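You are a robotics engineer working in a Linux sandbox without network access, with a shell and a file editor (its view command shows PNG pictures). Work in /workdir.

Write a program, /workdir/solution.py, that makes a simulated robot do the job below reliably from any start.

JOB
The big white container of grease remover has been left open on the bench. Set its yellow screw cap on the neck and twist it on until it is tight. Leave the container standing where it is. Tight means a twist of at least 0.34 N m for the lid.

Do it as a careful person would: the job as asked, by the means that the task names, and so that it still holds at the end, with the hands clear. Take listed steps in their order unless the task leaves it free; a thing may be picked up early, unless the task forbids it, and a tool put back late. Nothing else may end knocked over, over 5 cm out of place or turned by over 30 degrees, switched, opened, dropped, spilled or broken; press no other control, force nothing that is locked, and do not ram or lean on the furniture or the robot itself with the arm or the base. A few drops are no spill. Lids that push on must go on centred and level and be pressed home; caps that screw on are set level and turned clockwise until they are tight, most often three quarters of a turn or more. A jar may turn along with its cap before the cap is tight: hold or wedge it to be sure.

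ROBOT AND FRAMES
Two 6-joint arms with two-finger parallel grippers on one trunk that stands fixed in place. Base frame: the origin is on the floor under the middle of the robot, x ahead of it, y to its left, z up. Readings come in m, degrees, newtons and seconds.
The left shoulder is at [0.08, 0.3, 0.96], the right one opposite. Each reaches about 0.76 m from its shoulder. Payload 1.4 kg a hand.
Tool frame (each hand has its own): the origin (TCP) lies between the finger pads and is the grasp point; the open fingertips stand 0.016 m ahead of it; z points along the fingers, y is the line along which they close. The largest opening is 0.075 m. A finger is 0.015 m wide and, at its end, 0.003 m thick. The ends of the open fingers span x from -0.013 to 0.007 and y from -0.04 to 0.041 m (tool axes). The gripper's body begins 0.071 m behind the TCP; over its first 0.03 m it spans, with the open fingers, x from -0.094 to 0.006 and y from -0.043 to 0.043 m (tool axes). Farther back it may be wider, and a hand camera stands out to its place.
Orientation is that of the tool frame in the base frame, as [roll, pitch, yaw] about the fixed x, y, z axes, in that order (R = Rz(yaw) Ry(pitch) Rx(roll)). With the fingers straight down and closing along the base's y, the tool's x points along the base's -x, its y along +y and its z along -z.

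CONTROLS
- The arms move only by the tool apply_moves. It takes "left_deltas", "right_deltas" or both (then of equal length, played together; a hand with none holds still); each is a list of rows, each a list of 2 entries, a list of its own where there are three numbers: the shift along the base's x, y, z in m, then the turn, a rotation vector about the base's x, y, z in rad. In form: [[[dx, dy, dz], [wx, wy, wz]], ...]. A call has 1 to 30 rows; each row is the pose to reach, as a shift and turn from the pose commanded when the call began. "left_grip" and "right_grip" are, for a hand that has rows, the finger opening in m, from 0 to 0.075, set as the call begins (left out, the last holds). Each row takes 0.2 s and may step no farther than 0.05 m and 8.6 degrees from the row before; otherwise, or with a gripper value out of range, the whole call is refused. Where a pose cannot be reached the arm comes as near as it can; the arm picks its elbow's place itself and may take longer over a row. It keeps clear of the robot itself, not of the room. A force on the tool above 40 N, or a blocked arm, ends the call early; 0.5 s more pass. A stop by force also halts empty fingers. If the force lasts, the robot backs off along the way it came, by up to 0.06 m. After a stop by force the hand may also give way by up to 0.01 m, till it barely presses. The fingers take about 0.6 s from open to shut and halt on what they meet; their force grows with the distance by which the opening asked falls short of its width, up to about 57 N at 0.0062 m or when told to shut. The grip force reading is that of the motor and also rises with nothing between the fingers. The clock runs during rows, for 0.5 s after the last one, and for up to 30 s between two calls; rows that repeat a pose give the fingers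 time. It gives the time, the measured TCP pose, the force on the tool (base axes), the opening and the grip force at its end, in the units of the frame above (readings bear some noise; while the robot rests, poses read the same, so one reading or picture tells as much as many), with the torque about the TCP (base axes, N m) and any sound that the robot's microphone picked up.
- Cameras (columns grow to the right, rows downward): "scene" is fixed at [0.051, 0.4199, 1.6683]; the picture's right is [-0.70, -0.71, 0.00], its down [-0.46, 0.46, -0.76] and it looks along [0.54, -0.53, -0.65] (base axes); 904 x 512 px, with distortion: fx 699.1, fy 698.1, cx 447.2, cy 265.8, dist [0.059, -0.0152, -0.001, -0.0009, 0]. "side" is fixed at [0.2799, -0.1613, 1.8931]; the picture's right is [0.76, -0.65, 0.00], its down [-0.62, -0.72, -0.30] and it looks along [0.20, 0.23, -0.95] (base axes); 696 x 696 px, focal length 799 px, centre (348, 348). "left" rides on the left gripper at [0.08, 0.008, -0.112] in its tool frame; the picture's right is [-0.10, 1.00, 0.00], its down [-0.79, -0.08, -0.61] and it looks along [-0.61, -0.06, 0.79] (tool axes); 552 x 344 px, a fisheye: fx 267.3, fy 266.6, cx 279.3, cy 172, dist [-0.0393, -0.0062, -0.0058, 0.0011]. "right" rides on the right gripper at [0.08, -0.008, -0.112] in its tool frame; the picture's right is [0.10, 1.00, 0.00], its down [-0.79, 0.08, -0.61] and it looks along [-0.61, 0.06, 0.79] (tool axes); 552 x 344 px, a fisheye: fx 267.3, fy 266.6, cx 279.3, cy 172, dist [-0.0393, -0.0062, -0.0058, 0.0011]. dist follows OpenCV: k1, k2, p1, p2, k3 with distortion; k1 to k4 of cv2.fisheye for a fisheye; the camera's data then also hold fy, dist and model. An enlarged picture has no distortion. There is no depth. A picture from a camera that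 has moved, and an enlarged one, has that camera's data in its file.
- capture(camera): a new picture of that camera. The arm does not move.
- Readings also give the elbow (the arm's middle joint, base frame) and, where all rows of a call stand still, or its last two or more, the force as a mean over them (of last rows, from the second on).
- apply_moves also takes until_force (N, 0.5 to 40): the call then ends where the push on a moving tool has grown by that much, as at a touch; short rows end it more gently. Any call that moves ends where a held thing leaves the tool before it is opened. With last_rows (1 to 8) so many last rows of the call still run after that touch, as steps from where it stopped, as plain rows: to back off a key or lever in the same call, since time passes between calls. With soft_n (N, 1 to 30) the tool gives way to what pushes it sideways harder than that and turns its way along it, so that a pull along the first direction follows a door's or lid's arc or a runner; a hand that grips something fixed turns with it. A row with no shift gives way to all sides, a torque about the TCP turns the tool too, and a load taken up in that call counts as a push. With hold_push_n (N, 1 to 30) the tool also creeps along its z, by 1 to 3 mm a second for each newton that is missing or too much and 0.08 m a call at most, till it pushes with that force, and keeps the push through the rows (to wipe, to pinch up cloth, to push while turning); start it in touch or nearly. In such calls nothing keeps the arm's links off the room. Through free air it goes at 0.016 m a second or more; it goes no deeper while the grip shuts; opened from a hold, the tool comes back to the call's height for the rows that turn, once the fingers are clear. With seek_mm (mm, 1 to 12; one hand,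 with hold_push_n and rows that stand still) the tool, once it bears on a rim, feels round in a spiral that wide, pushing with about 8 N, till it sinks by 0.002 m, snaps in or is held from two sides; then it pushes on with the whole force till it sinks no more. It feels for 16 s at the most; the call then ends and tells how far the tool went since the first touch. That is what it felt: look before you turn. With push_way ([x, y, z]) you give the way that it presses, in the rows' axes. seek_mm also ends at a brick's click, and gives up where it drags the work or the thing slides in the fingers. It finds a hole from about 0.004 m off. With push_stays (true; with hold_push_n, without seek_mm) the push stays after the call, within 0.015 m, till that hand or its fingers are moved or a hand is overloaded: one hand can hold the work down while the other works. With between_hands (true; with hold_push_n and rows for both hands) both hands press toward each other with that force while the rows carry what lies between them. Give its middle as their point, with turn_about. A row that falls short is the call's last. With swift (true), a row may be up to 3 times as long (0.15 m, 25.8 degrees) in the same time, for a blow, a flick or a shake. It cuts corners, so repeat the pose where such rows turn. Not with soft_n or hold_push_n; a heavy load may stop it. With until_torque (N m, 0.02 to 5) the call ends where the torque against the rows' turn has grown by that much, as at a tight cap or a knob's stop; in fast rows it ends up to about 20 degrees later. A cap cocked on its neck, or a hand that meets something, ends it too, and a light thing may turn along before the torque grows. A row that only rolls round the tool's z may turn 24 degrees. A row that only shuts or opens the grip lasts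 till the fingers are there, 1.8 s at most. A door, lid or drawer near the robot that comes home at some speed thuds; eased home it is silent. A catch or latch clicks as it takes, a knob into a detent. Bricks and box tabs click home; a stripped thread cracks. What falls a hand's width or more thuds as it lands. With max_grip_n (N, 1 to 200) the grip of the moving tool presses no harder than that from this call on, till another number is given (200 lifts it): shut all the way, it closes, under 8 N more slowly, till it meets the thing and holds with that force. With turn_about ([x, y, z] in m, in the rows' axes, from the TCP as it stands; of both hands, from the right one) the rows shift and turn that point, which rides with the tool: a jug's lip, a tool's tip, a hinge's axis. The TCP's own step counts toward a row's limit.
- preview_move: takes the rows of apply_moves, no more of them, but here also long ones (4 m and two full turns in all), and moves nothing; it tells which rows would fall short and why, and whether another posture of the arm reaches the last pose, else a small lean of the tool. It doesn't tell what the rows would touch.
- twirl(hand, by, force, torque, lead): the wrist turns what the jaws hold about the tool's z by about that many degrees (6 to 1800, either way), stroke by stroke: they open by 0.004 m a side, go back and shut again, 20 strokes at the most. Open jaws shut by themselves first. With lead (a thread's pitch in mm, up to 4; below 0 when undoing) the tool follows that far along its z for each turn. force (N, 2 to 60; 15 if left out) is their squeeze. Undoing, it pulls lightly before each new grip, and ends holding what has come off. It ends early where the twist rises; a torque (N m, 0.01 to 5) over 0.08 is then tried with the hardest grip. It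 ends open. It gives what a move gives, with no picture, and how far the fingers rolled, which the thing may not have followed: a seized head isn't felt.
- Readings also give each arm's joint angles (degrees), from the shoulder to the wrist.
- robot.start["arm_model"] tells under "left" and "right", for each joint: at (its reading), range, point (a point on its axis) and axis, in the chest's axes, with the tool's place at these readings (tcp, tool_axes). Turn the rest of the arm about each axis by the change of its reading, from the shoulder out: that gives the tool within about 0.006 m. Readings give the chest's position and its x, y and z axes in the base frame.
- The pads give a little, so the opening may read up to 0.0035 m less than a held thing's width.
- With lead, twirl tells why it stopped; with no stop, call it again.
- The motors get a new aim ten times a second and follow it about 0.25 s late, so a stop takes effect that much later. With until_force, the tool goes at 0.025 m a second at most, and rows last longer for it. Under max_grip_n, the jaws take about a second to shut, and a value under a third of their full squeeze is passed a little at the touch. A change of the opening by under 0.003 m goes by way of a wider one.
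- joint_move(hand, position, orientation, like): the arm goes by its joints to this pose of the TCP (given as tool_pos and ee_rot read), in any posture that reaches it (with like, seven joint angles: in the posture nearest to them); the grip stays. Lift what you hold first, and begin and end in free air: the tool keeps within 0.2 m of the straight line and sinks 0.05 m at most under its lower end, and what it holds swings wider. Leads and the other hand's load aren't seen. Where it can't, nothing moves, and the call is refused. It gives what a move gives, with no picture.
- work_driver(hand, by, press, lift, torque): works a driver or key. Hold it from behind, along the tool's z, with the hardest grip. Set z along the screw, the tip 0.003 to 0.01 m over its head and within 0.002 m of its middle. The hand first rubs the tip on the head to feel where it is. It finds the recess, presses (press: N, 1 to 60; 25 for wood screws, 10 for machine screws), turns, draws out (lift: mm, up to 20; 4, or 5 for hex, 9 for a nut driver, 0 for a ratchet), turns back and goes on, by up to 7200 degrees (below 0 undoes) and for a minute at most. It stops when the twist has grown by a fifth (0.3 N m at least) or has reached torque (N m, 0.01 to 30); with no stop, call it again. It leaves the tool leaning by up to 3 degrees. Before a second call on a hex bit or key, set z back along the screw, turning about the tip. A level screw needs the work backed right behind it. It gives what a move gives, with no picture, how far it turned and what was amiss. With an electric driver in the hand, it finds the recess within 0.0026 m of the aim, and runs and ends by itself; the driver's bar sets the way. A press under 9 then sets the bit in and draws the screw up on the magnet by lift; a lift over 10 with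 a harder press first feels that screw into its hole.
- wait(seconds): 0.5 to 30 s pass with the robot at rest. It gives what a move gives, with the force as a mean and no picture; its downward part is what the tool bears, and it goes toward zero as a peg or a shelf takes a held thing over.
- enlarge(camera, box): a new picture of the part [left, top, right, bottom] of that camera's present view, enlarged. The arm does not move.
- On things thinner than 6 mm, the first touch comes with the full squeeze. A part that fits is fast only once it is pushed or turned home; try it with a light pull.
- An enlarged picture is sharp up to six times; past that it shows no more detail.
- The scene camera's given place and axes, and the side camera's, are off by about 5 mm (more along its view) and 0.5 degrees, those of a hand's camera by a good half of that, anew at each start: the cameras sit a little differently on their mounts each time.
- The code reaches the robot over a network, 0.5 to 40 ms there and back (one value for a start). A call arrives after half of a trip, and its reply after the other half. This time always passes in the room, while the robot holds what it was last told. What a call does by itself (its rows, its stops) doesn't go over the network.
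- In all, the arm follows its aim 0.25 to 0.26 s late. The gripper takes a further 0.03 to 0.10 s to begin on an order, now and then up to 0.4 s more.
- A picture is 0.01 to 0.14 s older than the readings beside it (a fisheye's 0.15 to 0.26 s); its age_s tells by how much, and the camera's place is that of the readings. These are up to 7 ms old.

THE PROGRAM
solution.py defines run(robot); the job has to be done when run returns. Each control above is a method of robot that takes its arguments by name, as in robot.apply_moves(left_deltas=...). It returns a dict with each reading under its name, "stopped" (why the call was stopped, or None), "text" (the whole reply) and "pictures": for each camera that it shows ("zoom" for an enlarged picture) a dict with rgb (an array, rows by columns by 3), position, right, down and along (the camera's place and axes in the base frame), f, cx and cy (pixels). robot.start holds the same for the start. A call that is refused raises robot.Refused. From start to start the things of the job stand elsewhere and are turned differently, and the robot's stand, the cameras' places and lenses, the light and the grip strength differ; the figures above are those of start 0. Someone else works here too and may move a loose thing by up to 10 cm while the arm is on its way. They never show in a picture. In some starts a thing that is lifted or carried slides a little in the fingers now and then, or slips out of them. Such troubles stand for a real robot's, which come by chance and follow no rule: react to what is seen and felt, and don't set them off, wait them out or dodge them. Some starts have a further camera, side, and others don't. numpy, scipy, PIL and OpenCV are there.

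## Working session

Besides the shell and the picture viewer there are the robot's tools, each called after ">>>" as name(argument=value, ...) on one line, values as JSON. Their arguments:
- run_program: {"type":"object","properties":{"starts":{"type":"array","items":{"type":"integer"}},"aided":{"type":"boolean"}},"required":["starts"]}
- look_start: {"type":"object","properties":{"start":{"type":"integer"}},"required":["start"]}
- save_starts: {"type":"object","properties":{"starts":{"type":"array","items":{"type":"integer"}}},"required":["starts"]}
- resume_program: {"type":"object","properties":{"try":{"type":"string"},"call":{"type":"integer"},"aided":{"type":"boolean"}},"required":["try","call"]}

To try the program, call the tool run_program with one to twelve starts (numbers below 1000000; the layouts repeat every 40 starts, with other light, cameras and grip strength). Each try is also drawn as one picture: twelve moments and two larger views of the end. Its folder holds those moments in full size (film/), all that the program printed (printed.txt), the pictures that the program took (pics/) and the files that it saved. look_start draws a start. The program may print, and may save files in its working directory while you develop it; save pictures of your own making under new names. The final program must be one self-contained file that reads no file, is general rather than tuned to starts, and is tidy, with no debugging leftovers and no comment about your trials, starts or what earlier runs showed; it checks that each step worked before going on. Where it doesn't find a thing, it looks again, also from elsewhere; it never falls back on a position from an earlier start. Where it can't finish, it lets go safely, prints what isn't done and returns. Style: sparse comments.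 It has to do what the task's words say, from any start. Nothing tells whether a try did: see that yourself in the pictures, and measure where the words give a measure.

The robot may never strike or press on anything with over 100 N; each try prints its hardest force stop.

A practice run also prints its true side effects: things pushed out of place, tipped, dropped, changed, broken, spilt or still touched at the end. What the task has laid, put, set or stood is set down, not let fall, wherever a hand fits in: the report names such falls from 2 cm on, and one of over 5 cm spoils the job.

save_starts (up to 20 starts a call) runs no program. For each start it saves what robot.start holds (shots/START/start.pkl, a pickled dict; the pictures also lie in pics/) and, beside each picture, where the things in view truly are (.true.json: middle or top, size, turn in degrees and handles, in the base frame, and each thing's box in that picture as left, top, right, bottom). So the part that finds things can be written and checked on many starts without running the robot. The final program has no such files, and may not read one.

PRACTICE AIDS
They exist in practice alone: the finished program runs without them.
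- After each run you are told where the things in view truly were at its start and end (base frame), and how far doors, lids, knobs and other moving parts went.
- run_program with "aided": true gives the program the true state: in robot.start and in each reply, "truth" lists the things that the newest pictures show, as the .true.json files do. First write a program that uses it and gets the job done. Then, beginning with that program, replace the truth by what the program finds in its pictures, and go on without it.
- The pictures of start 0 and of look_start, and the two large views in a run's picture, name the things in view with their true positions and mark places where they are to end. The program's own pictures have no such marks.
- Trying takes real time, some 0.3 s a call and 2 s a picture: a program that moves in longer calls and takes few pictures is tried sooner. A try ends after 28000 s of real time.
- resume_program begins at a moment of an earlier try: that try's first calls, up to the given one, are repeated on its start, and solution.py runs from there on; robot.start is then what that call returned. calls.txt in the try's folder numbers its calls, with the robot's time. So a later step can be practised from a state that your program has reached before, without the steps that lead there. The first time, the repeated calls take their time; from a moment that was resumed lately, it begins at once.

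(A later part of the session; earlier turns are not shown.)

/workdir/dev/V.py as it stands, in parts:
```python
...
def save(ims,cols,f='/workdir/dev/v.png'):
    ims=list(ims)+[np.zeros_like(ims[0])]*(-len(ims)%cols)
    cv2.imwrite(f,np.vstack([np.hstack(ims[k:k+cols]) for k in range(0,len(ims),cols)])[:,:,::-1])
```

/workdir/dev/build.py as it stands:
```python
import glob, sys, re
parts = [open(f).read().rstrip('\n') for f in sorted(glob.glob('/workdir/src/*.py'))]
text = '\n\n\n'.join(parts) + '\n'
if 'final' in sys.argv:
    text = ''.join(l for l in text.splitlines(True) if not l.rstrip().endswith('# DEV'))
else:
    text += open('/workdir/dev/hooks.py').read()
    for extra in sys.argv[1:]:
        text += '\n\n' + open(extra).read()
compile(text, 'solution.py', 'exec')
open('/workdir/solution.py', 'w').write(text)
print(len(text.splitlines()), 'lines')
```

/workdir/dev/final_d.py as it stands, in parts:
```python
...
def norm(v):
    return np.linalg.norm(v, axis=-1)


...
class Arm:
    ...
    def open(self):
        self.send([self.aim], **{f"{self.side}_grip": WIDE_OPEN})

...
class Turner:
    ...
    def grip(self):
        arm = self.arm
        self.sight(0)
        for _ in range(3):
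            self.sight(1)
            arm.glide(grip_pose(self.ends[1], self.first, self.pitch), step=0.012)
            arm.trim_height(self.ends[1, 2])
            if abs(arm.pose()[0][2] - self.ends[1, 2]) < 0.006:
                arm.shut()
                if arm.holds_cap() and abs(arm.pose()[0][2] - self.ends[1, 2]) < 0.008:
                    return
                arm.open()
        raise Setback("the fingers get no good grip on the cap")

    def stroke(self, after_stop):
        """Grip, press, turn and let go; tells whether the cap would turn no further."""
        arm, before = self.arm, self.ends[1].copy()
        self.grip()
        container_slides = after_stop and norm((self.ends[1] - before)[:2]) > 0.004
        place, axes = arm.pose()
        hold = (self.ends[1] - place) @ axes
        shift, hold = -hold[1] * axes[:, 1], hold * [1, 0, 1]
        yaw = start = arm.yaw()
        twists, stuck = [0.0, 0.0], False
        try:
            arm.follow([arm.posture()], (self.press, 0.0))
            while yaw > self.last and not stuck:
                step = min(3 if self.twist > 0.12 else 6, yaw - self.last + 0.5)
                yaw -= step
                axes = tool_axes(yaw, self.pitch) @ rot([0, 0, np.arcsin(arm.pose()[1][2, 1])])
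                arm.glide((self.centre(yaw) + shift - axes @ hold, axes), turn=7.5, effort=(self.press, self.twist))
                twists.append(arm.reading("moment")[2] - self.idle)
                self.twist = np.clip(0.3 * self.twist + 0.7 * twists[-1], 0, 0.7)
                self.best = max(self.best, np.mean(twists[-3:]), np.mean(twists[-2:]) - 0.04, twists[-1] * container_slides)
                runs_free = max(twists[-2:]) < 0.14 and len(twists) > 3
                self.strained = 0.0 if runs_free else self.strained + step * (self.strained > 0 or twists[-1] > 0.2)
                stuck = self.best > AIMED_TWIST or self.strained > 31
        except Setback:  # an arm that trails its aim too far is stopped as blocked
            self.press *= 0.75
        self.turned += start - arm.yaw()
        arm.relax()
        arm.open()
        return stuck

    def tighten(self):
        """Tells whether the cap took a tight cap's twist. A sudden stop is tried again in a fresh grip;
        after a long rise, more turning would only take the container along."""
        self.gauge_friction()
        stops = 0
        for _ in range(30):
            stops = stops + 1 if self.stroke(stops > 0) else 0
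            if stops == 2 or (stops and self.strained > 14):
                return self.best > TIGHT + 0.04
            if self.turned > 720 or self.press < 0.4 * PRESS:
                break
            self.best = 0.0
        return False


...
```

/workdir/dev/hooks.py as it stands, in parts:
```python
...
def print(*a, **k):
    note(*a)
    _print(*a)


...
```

```bash
cd /workdir; for b in 042 043 044 045 046 047 048; do for d in runs/${b}_start*; do [ -f $d/log.txt ] && echo -n "$(grep '> stroke' $d/log.txt | tail -1 | awk '{printf "%.0f/%.2f/%.0f ", $3,$4,$5}')"; done; echo; done; for d in runs/049_* runs/050_*; do python - $d <<'E'
import sys
L=[l.split() for l in open(sys.argv[1]+'/calls.txt')]
L=[l for l in L if l and l[0].isdigit()]
runs=[];n=0
for l in L:
    if l[3]=='apply_moves': n+=1
    else:
        if n>=5: runs.append(n)
        n=0
runs.append(n)
print(sys.argv[1][5:], runs[-7:])
E
done
```

```text
272/0.46/30 262/0.47/26 270/0.46/21 273/0.46/21 271/0.46/21 280/0.42/30 268/0.50/24 265/0.47/18 281/0.46/24 
272/0.48/24 263/0.47/21 272/0.53/24 272/0.45/24 273/0.47/24 275/0.46/27 273/0.45/24 271/0.46/24 267/0.45/21 267/0.46/21 
271/0.46/24 269/0.49/21 264/0.48/21 269/0.47/27 266/0.52/21 267/0.47/22 278/0.54/21 277/0.49/27 


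264/0.45/21 271/0.44/24 

049_start199218 [14, 14, 14, 14, 16, 14, 1]
049_start288804 [8, 16, 16, 16, 16, 18, 1]
049_start377423 [8, 16, 16, 16, 17, 15, 1]
049_start412717 [16, 16, 16, 16, 10, 14, 2]
049_start420439 [8, 16, 16, 16, 16, 18, 1]
049_start455625 [8, 16, 16, 16, 16, 15, 1]
049_start563116 [8, 16, 16, 16, 16, 22, 0]
049_start611220 [8, 16, 16, 16, 16, 19, 1]
049_start700435 [8, 16, 16, 16, 16, 20, 1]
049_start833316 [8, 16, 16, 16, 16, 16, 0]
049_start858798 [8, 16, 16, 16, 16, 18, 0]
049_start944428 [14, 14, 14, 14, 14, 18, 0]
050_start394007 [8, 16, 16, 16, 16, 17, 1]
050_start396012 [8, 16, 16, 16, 16, 18, 1]
050_start400886 [8, 16, 16, 16, 16, 11, 19]
050_start744203 [8, 16, 16, 16, 16, 17, 0]
050_start744920 [8, 16, 15, 15, 15, 16, 1]
050_start762322 [8, 16, 16, 16, 16, 16, 0]
050_start775569 [16, 16, 16, 16, 10, 12, 0]
050_start822968 [8, 16, 16, 16, 16, 15, 0]
050_start885681 [8, 16, 16, 16, 16, 16, 1]
050_start921885 [15, 15, 15, 15, 13, 13, 1]
050_start956731 [8, 15, 15, 15, 15, 20, 0]
050_start977570 [8, 16, 16, 16, 16, 19, 0]
```

```bash
cd /workdir; python - <<'E'
p='src/78_turn.py'
s=open(p).read()
old='''        arm, before = self.arm, self.ends[1].copy()
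        self.grip()
        container_slides = after_stop and norm((self.ends[1] - before)[:2]) > 0.004
'''
new='''        arm = self.arm
        self.grip()
'''
assert s.count(old)==1
s=s.replace(old,new)
assert s.count('twists[-1] * container_slides')==1
s=s.replace('twists[-1] * container_slides','twists[-1] * after_stop')
old='''A sudden stop is tried again in a fresh grip;
        after a long rise, more turning would only take the container along."""'''
new='''A sudden stop is tried again in a fresh grip,
        where one full reading confirms it; more turning would only take the container along."""'''
assert s.count(old)==1
s=s.replace(old,new)
open(p,'w').write(s)
E
python dev/build.py final; cp solution.py dev/final_e.py; diff dev/final_d.py dev/final_e.py; grep -c container_slides solution.py
```

```text
1623 lines
1324c1324
<         arm, before = self.arm, self.ends[1].copy()
---
>         arm = self.arm
1326d1325
<         container_slides = after_stop and norm((self.ends[1] - before)[:2]) > 0.004
1341c1340
<                 self.best = max(self.best, np.mean(twists[-3:]), np.mean(twists[-2:]) - 0.04, twists[-1] * container_slides)
---
>                 self.best = max(self.best, np.mean(twists[-3:]), np.mean(twists[-2:]) - 0.04, twists[-1] * after_stop)
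1353,1354c1352,1353
<         """Tells whether the cap took a tight cap's twist. A sudden stop is tried again in a fresh grip;
<         after a long rise, more turning would only take the container along."""
---
>         """Tells whether the cap took a tight cap's twist. A sudden stop is tried again in a fresh grip,
>         where one full reading confirms it; more turning would only take the container along."""
0
```

>>> run_program(starts=[275373,737334,549655,337856,270857,983579,932461,671262,958824,968746,171667,512006])

```text
start 275373: the program ran to its end; ended at 281 s after 242 calls; force stops 0; side effects: none; picture: runs/055_start275373/film.png
truly, at the start (base frame, m): grease remover container middle [0.59, 0.006, 0.941], turned -79.0 degrees; lid middle [0.63, -0.201, 0.811], turned -90.0 degrees; tool drawer middle [0.703, -0.13, 0.687], slid to 0.0 (shut 0.0, open 0.36)
truly, at the end (base frame, m): grease remover container middle [0.59, 0.006, 0.941], turned -80.0 degrees; lid middle [0.59, 0.006, 1.076], turned 27.0 degrees; tool drawer middle [0.703, -0.13, 0.687], slid to 0.0 (shut 0.0, open 0.36)
truly, parts that move: tool drawer slides from 0 (shut) to 360 (open) mm: 0 at the start, 0 to 0 on the way, 0 at the end; air valve turns from 0 (shut) to 90 (open) degrees: 0 at the start, 0 to 0 on the way, 0 at the end; height gauge lever turns from 0 (shut) to 60 (open) degrees: -0 at the start, -0 to -0 on the way, -0 at the end; gauge platen slides from 0 (shut) to 55 (open) mm: -0 at the start, -0 to -0 on the way, -0 at the end; reset button slides from 0 (shut) to 4 (open) mm: -0 at the start, -0 to -0 on the way, -0 at the end
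Done: the cap is on the container, tightened to about 0.48 N m.

start 737334: the program ran to its end; ended at 244 s after 206 calls; force stops 0; side effects: none; picture: runs/055_start737334/film.png
truly, at the start (base frame, m): grease remover container middle [0.611, 0.083, 0.941], turned -128.0 degrees; lid middle [0.54, -0.09, 0.811], turned -90.0 degrees; tool drawer middle [0.653, -0.13, 0.687], slid to 0.0 (shut 0.0, open 0.36)
truly, at the end (base frame, m): grease remover container middle [0.608, 0.082, 0.941], turned -132.0 degrees; lid middle [0.608, 0.082, 1.076], turned -1.0 degrees; tool drawer middle [0.653, -0.13, 0.687], slid to 0.0 (shut 0.0, open 0.36)
truly, parts that move: tool drawer slides from 0 (shut) to 360 (open) mm: 0 at the start, 0 to 0 on the way, 0 at the end; height gauge lever turns from 0 (shut) to 60 (open) degrees: -0 at the start, -0 to -0 on the way, -0 at the end; gauge platen slides from 0 (shut) to 55 (open) mm: -0 at the start, -0 to -0 on the way, -0 at the end; height gauge zero button slides from 0 (shut) to 4 (open) mm: -0 at the start, -0 to -0 on the way, -0 at the end
Done: the cap is on the container, tightened to about 0.44 N m.

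start 549655: the program ran to its end; ended at 280 s after 244 calls; force stops 0; side effects: none; picture: runs/055_start549655/film.png
truly, at the start (base frame, m): grease remover container middle [0.68, 0.02, 0.941], turned 103.0 degrees; lid middle [0.63, -0.146, 0.811], turned -90.0 degrees; tool drawer middle [0.703, -0.13, 0.687], slid to 0.0 (shut 0.0, open 0.36)
truly, at the end (base frame, m): grease remover container middle [0.679, 0.02, 0.941], turned 100.0 degrees; tool drawer middle [0.703, -0.13, 0.687], slid to 0.0 (shut 0.0, open 0.36); lid middle [0.679, 0.02, 1.076], turned -26.0 degrees
truly, parts that move: tool drawer slides from 0 (shut) to 360 (open) mm: 0 at the start, 0 to 0 on the way, 0 at the end; height gauge lever turns from 0 (shut) to 60 (open) degrees: -0 at the start, -0 to -0 on the way, -0 at the end; air valve turns from 0 (shut) to 90 (open) degrees: 0 at the start, 0 to 0 on the way, 0 at the end; gauge platen slides from 0 (shut) to 55 (open) mm: -0 at the start, -0 to -0 on the way, -0 at the end; mastering button slides from 0 (shut) to 4 (open) mm: -0 at the start, -0 to -0 on the way, -0 at the end; gauge start button slides from 0 (shut) to 4 (open) mm: -0 at the start, -0 to -0 on the way, -0 at the end; reset button slides from 0 (shut) to 4 (open) mm: -0 at the start, -0 to -0 on the way, -0 at the end; height gauge zero button slides from 0 (shut) to 4 (open) mm: -0 at the start, -0 to -0 on the way, -0 at the end
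Done: the cap is on the container, tightened to about 0.44 N m.

start 337856: the program ran to its end; ended at 287 s after 254 calls; force stops 0; side effects: none; picture: runs/055_start337856/film.png
truly, at the start (base frame, m): grease remover container middle [0.649, 0.123, 0.941], turned -17.0 degrees; lid middle [0.665, -0.09, 0.811], turned -90.0 degrees; tool drawer middle [0.703, -0.13, 0.687], slid to 0.0 (shut 0.0, open 0.36)
truly, at the end (base frame, m): grease remover container middle [0.652, 0.125, 0.941], turned -21.0 degrees; lid middle [0.652, 0.125, 1.076], turned 19.0 degrees; tool drawer middle [0.703, -0.13, 0.687], slid to 0.0 (shut 0.0, open 0.36)
truly, parts that move: tool drawer slides from 0 (shut) to 360 (open) mm: 0 at the start, 0 to 0 on the way, 0 at the end; height gauge lever turns from 0 (shut) to 60 (open) degrees: -0 at the start, -0 to -0 on the way, -0 at the end; gauge platen slides from 0 (shut) to 55 (open) mm: -0 at the start, -0 to -0 on the way, -0 at the end; gauge start button slides from 0 (shut) to 4 (open) mm: -0 at the start, -0 to -0 on the way, -0 at the end; mastering button slides from 0 (shut) to 4 (open) mm: -0 at the start, -0 to -0 on the way, -0 at the end; air valve turns from 0 (shut) to 90 (open) degrees: 0 at the start, 0 to 0 on the way, 0 at the end; reset button slides from 0 (shut) to 4 (open) mm: -0 at the start, -0 to -0 on the way, -0 at the end; belt speed dial turns from 0 (shut) to 120 (open) degrees: 60 at the start, 60 to 60 on the way, 60 at the end
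Done: the cap is on the container, tightened to about 0.49 N m.

start 270857: the program ran to its end; ended at 364 s after 308 calls; force stops 0; side effects: none; picture: runs/055_start270857/film.png
truly, at the start (base frame, m): grease remover container middle [0.631, -0.032, 0.941], turned -46.0 degrees; lid middle [0.63, -0.188, 0.811], turned -90.0 degrees; tool drawer middle [0.703, -0.13, 0.687], slid to 0.0 (shut 0.0, open 0.36)
truly, at the end (base frame, m): grease remover container middle [0.63, -0.032, 0.941], turned -49.0 degrees; tool drawer middle [0.703, -0.13, 0.687], slid to 0.0 (shut 0.0, open 0.36); lid middle [0.63, -0.032, 1.076], turned -63.0 degrees
truly, parts that move: tool drawer slides from 0 (shut) to 360 (open) mm: 0 at the start, 0 to 0 on the way, 0 at the end; air valve turns from 0 (shut) to 90 (open) degrees: 0 at the start, 0 to 0 on the way, 0 at the end; height gauge lever turns from 0 (shut) to 60 (open) degrees: -0 at the start, -0 to -0 on the way, -0 at the end; gauge platen slides from 0 (shut) to 55 (open) mm: -0 at the start, -0 to -0 on the way, -0 at the end; reset button slides from 0 (shut) to 4 (open) mm: -0 at the start, -0 to -0 on the way, -0 at the end
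Setback: the cap in the hand is not clearly seen.
Done: the cap is on the container, tightened to about 0.48 N m.

start 983579: the program ran to its end; ended at 293 s after 249 calls; force stops 0; side effects: none; picture: runs/055_start983579/film.png
truly, at the start (base frame, m): grease remover container middle [0.69, 0.028, 0.941], turned -167.0 degrees; lid middle [0.68, -0.213, 0.811], turned -90.0 degrees
truly, at the end (base frame, m): grease remover container middle [0.69, 0.028, 0.941], turned -170.0 degrees; lid middle [0.69, 0.028, 1.076], turned 28.0 degrees
truly, parts that move: tool drawer slides from 0 (shut) to 360 (open) mm: 0 at the start, 0 to 0 on the way, 0 at the end; air valve turns from 0 (shut) to 90 (open) degrees: 0 at the start, 0 to 0 on the way, 0 at the end; height gauge lever turns from 0 (shut) to 60 (open) degrees: -0 at the start, -0 to -0 on the way, -0 at the end; belt speed dial turns from 0 (shut) to 120 (open) degrees: 60 at the start, 60 to 60 on the way, 60 at the end; gauge platen slides from 0 (shut) to 55 (open) mm: -0 at the start, -0 to -0 on the way, -0 at the end; reset button slides from 0 (shut) to 4 (open) mm: -0 at the start, -0 to -0 on the way, -0 at the end
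Done: the cap is on the container, tightened to about 0.45 N m.

start 932461: the program ran to its end; ended at 279 s after 236 calls; force stops 0; side effects: none; picture: runs/055_start932461/film.png
truly, at the start (base frame, m): grease remover container middle [0.649, -0.037, 0.941], turned 42.0 degrees; lid middle [0.63, -0.296, 0.811], turned -90.0 degrees; tool drawer middle [0.703, -0.18, 0.687], slid to 0.0 (shut 0.0, open 0.36)
truly, at the end (base frame, m): grease remover container middle [0.649, -0.037, 0.941], turned 40.0 degrees; tool drawer middle [0.703, -0.18, 0.687], slid to 0.0 (shut 0.0, open 0.36); lid middle [0.649, -0.037, 1.076], turned 33.0 degrees
truly, parts that move: tool drawer slides from 0 (shut) to 360 (open) mm: 0 at the start, 0 to 0 on the way, 0 at the end; air valve turns from 0 (shut) to 90 (open) degrees: 0 at the start, 0 to 0 on the way, 0 at the end; height gauge lever turns from 0 (shut) to 60 (open) degrees: -0 at the start, -0 to -0 on the way, -0 at the end; gauge platen slides from 0 (shut) to 55 (open) mm: -0 at the start, -0 to -0 on the way, -0 at the end; belt speed dial turns from 0 (shut) to 120 (open) degrees: 60 at the start, 60 to 60 on the way, 60 at the end; reset button slides from 0 (shut) to 4 (open) mm: -0 at the start, -0 to -0 on the way, -0 at the end; mastering button slides from 0 (shut) to 4 (open) mm: -0 at the start, -0 to -0 on the way, -0 at the end
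Done: the cap is on the container, tightened to about 0.46 N m.

start 671262: the program ran to its end; ended at 300 s after 260 calls; force stops 0; side effects: none; picture: runs/055_start671262/film.png
truly, at the start (base frame, m): grease remover container middle [0.73, 0.136, 0.941], turned -47.0 degrees; lid middle [0.63, -0.076, 0.811], turned -90.0 degrees; tool drawer middle [0.703, -0.08, 0.687], slid to 0.0 (shut 0.0, open 0.36)
truly, at the end (base frame, m): grease remover container middle [0.73, 0.137, 0.941], turned -52.0 degrees; tool drawer middle [0.703, -0.08, 0.687], slid to 0.0 (shut 0.0, open 0.36); lid middle [0.73, 0.137, 1.076], turned 1.0 degrees
truly, parts that move: tool drawer slides from 0 (shut) to 360 (open) mm: 0 at the start, 0 to 0 on the way, 0 at the end; height gauge lever turns from 0 (shut) to 60 (open) degrees: -0 at the start, -0 to -0 on the way, -0 at the end; gauge platen slides from 0 (shut) to 55 (open) mm: -0 at the start, -0 to -0 on the way, -0 at the end; air valve turns from 0 (shut) to 90 (open) degrees: 0 at the start, 0 to 0 on the way, 0 at the end; mastering button slides from 0 (shut) to 4 (open) mm: -0 at the start, -0 to -0 on the way, -0 at the end; gauge start button slides from 0 (shut) to 4 (open) mm: -0 at the start, -0 to -0 on the way, -0 at the end; reset button slides from 0 (shut) to 4 (open) mm: -0 at the start, -0 to -0 on the way, -0 at the end
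Done: the cap is on the container, tightened to about 0.46 N m.

start 958824: the program ran to its end; ended at 286 s after 240 calls; force stops 0; side effects: none; picture: runs/055_start958824/film.png
truly, at the start (base frame, m): grease remover container middle [0.586, 0.138, 0.941], turned -163.0 degrees; lid middle [0.58, 0.011, 0.811], turned -90.0 degrees; tool drawer middle [0.653, -0.08, 0.687], slid to 0.0 (shut 0.0, open 0.36)
truly, at the end (base frame, m): grease remover container middle [0.587, 0.138, 0.941], turned -164.0 degrees; lid middle [0.587, 0.138, 1.076], turned -39.0 degrees; tool drawer middle [0.653, -0.08, 0.687], slid to 0.0 (shut 0.0, open 0.36)
truly, parts that move: tool drawer slides from 0 (shut) to 360 (open) mm: 0 at the start, 0 to 0 on the way, 0 at the end; height gauge lever turns from 0 (shut) to 60 (open) degrees: -0 at the start, -0 to -0 on the way, -0 at the end; gauge platen slides from 0 (shut) to 55 (open) mm: -0 at the start, -0 to -0 on the way, -0 at the end; air valve turns from 0 (shut) to 90 (open) degrees: 0 at the start, 0 to 0 on the way, 0 at the end; height gauge zero button slides from 0 (shut) to 4 (open) mm: -0 at the start, -0 to -0 on the way, -0 at the end; gauge start button slides from 0 (shut) to 4 (open) mm: -0 at the start, -0 to -0 on the way, -0 at the end
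Done: the cap is on the container, tightened to about 0.44 N m.

start 968746: the program ran to its end; ended at 294 s after 244 calls; force stops 0; side effects: none; picture: runs/055_start968746/film.png
truly, at the start (base frame, m): grease remover container middle [0.677, 0.249, 0.941], turned -173.0 degrees; lid middle [0.63, 0.009, 0.811], turned -90.0 degrees; tool drawer middle [0.703, -0.13, 0.687], slid to 0.0 (shut 0.0, open 0.36)
truly, at the end (base frame, m): grease remover container middle [0.675, 0.248, 0.941], turned -177.0 degrees; lid middle [0.675, 0.248, 1.076], turned 21.0 degrees; tool drawer middle [0.703, -0.13, 0.687], slid to 0.0 (shut 0.0, open 0.36)
truly, parts that move: tool drawer slides from 0 (shut) to 360 (open) mm: 0 at the start, 0 to 0 on the way, 0 at the end; height gauge lever turns from 0 (shut) to 60 (open) degrees: -0 at the start, -0 to -0 on the way, -0 at the end; gauge platen slides from 0 (shut) to 55 (open) mm: -0 at the start, -0 to -0 on the way, -0 at the end; height gauge zero button slides from 0 (shut) to 4 (open) mm: -0 at the start, -0 to -0 on the way, -0 at the end
Done: the cap is on the container, tightened to about 0.47 N m.

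start 171667: the program ran to its end; ended at 287 s after 249 calls; force stops 0; side effects: none; picture: runs/055_start171667/film.png
truly, at the start (base frame, m): grease remover container middle [0.602, 0.263, 0.941], turned 93.0 degrees; tool drawer middle [0.653, -0.18, 0.687], slid to 0.0 (shut 0.0, open 0.36); lid middle [0.58, 0.004, 0.811], turned -90.0 degrees; inspection pad middle [0.812, -0.2, 0.804], turned -87.0 degrees
truly, at the end (base frame, m): grease remover container middle [0.601, 0.263, 0.941], turned 91.0 degrees; tool drawer middle [0.653, -0.18, 0.687], slid to 0.0 (shut 0.0, open 0.36); lid middle [0.601, 0.263, 1.076], turned 26.0 degrees; inspection pad middle [0.812, -0.2, 0.804], turned -87.0 degrees
truly, parts that move: tool drawer slides from 0 (shut) to 360 (open) mm: 0 at the start, 0 to 0 on the way, 0 at the end; height gauge lever turns from 0 (shut) to 60 (open) degrees: -0 at the start, -0 to -0 on the way, -0 at the end; gauge platen slides from 0 (shut) to 55 (open) mm: -0 at the start, -0 to -0 on the way, -0 at the end; height gauge zero button slides from 0 (shut) to 4 (open) mm: -0 at the start, -0 to -0 on the way, -0 at the end
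Done: the cap is on the container, tightened to about 0.48 N m.

start 512006: the program ran to its end; ended at 292 s after 252 calls; force stops 0; side effects: none; picture: runs/055_start512006/film.png
truly, at the start (base frame, m): grease remover container middle [0.64, 0.129, 0.941], turned -160.0 degrees; lid middle [0.661, -0.09, 0.811], turned -90.0 degrees; tool drawer middle [0.653, -0.13, 0.687], slid to 0.0 (shut 0.0, open 0.36); inspection pad middle [0.812, -0.15, 0.804], turned -87.0 degrees
truly, at the end (base frame, m): grease remover container middle [0.641, 0.13, 0.941], turned -163.0 degrees; lid middle [0.641, 0.13, 1.076], turned 31.0 degrees; tool drawer middle [0.653, -0.13, 0.687], slid to 0.0 (shut 0.0, open 0.36); inspection pad middle [0.812, -0.15, 0.804], turned -87.0 degrees
truly, parts that move: tool drawer slides from 0 (shut) to 360 (open) mm: 0 at the start, 0 to 0 on the way, 0 at the end; height gauge lever turns from 0 (shut) to 60 (open) degrees: -0 at the start, -0 to -0 on the way, -0 at the end; gauge platen slides from 0 (shut) to 55 (open) mm: -0 at the start, -0 to -0 on the way, -0 at the end; air valve turns from 0 (shut) to 90 (open) degrees: 0 at the start, 0 to 0 on the way, 0 at the end; gauge start button slides from 0 (shut) to 4 (open) mm: -0 at the start, -0 to -0 on the way, -0 at the end; mastering button slides from 0 (shut) to 4 (open) mm: -0 at the start, -0 to -0 on the way, -0 at the end; reset button slides from 0 (shut) to 4 (open) mm: -0 at the start, -0 to -0 on the way, -0 at the end; height gauge zero button slides from 0 (shut) to 4 (open) mm: -0 at the start, -0 to -0 on the way, -0 at the end
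Done: the cap is on the container, tightened to about 0.49 N m.
```

```bash
cd /workdir; cmp solution.py dev/final_e.py && echo same; cat > dev/ends.py <<'E'
import glob, sys, numpy as np
from PIL import Image, ImageDraw
b=sys.argv[1]
W,H=452,256
ds=sorted(glob.glob(f'runs/{b}_start*'))
M=Image.new('RGB',(W*3,H*((len(ds)+2)//3)))
for i,d in enumerate(ds):
    f=sorted(glob.glob(d+'/pics/*_scene.png'))[-1]
    t=Image.open(f).convert('RGB').resize((W,H),Image.LANCZOS)
    ImageDraw.Draw(t).text((4,4),d.split('start')[-1],fill=(255,0,0))
    M.paste(t,((i%3)*W,(i//3)*H))
M.save(f'dev/ends_{b}.png')
E
python dev/ends.py 055; ls runs/055_start270857/pics | grep png | sed -n 20,70p | tr '\n' ' '
```

```text
same
031_right.png 032_zoom.png 040_side.png 041_scene.png 043_zoom.png 044_zoom.png 049_side.png 051_zoom.png 052_left.png 053_zoom.png 054_zoom.png 057_side.png 059_zoom.png 060_side.png 061_right.png 062_zoom.png 066_right.png 067_zoom.png 073_right.png 074_zoom.png 075_side.png 076_zoom.png 080_right.png 081_zoom.png 082_zoom.png 083_zoom.png 084_zoom.png 088_zoom.png 089_zoom.png 090_zoom.png 093_zoom.png 094_zoom.png 095_zoom.png 103_right.png 104_zoom.png 105_side.png 106_zoom.png 110_right.png 111_zoom.png 120_side.png 121_scene.png 123_zoom.png 124_zoom.png 128_side.png 131_zoom.png 132_right.png 133_zoom.png 134_zoom.png 136_side.png 139_zoom.png 140_side.png 
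```

View /workdir/dev/ends_055.png

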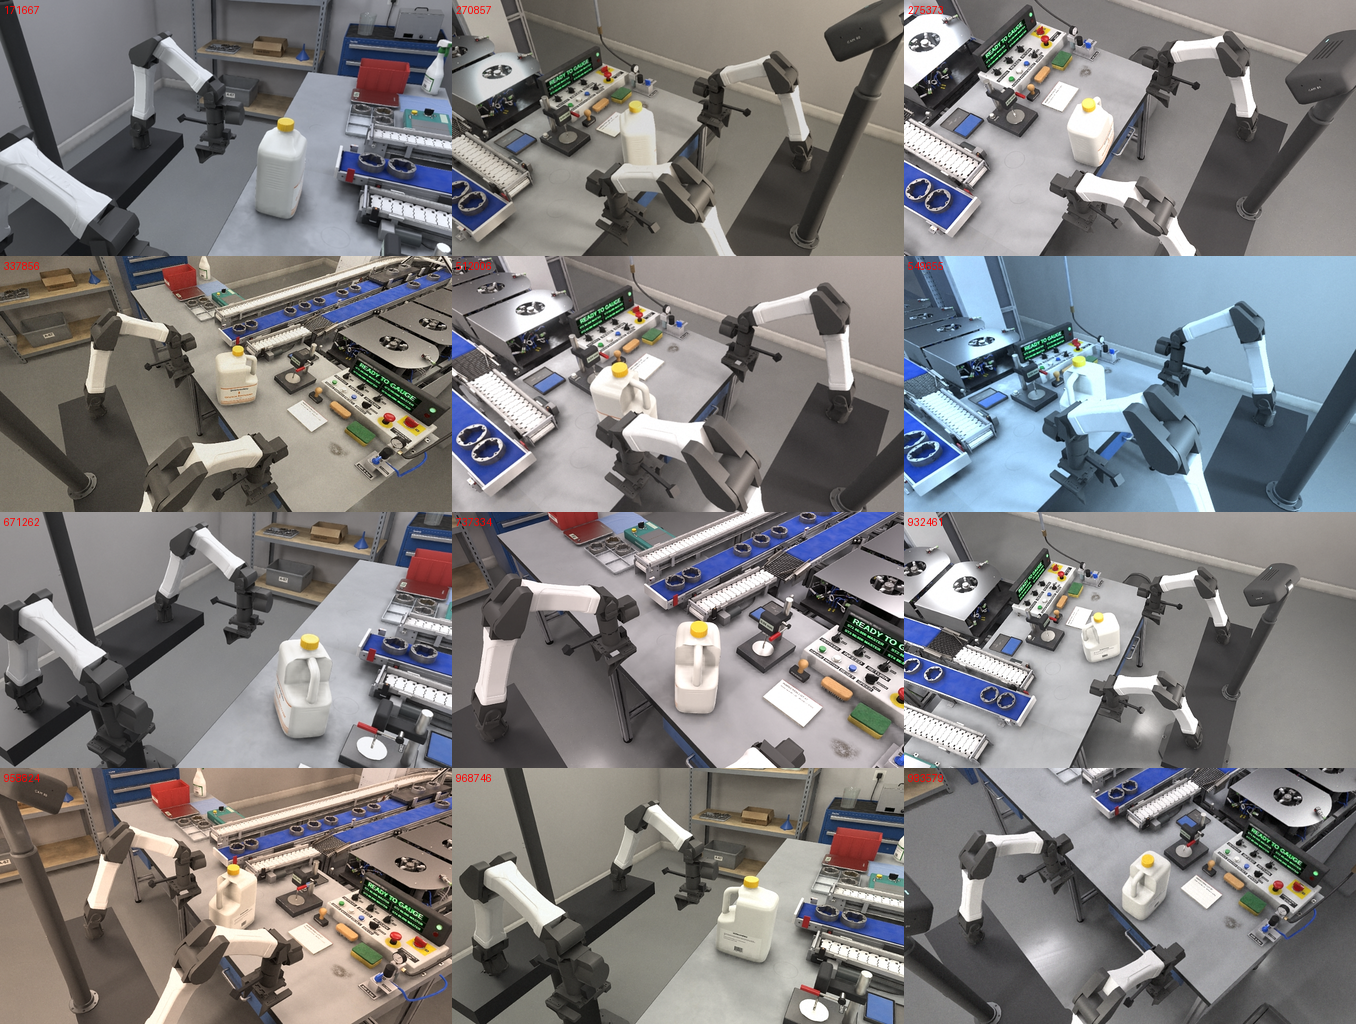

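View /workdir/runs/055_start270857/film.png

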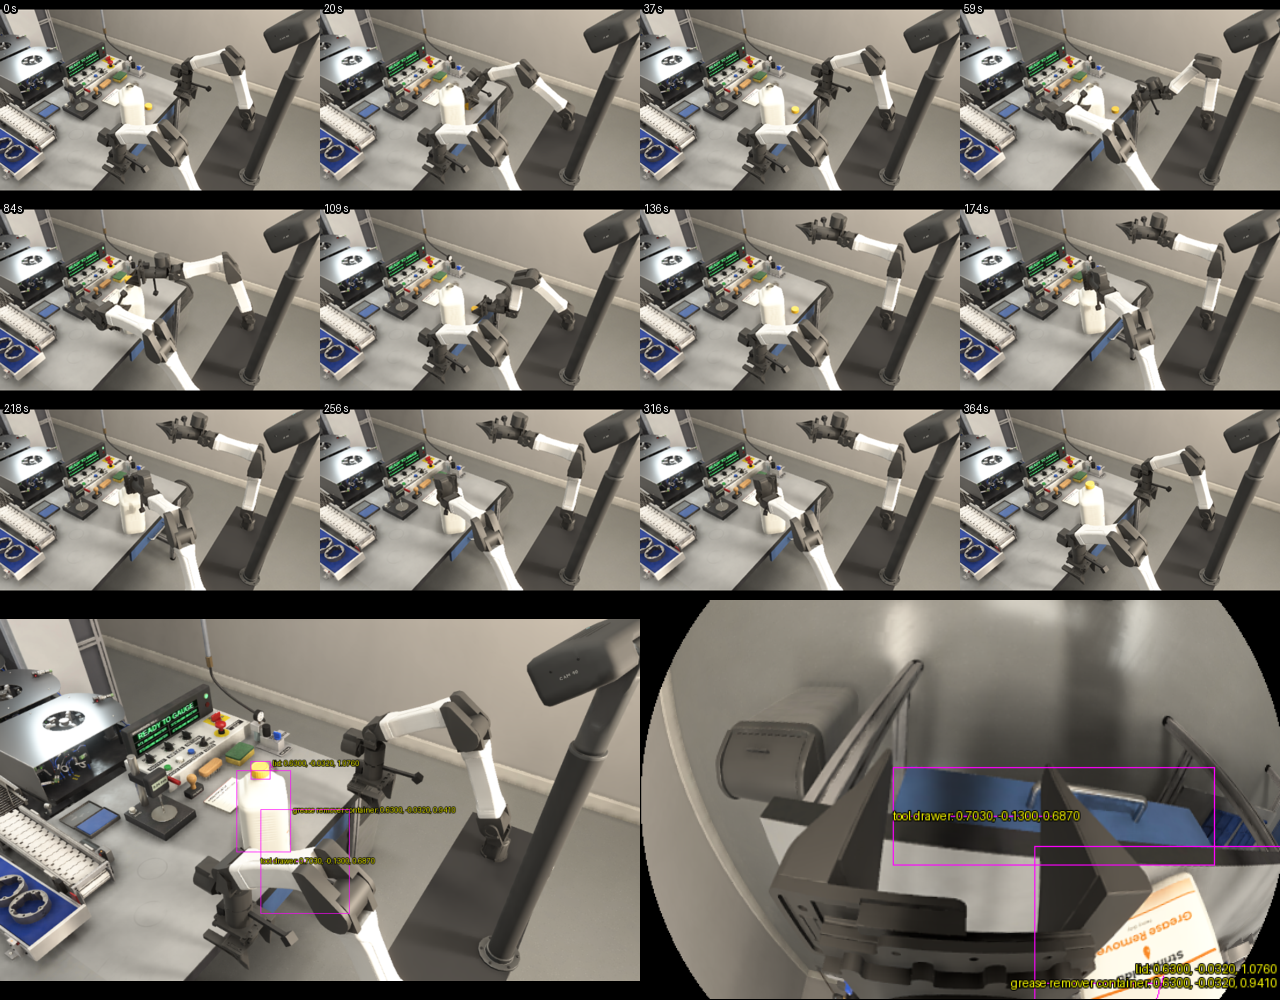

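```bash
cd /workdir; python - <<'E'
from PIL import Image
import glob
names=['082','083','084','088','089','090','093','094','095']
M=Image.new('RGB',(3*340,3*340))
for i,n in enumerate(names):
    t=Image.open(f'runs/055_start270857/pics/{n}_zoom.png').convert('RGB'); t.thumbnail((340,340))
    M.paste(t,((i%3)*340,(i//3)*340))
M.save('dev/setback_270857.png')
E
```

```text
(no output)
```

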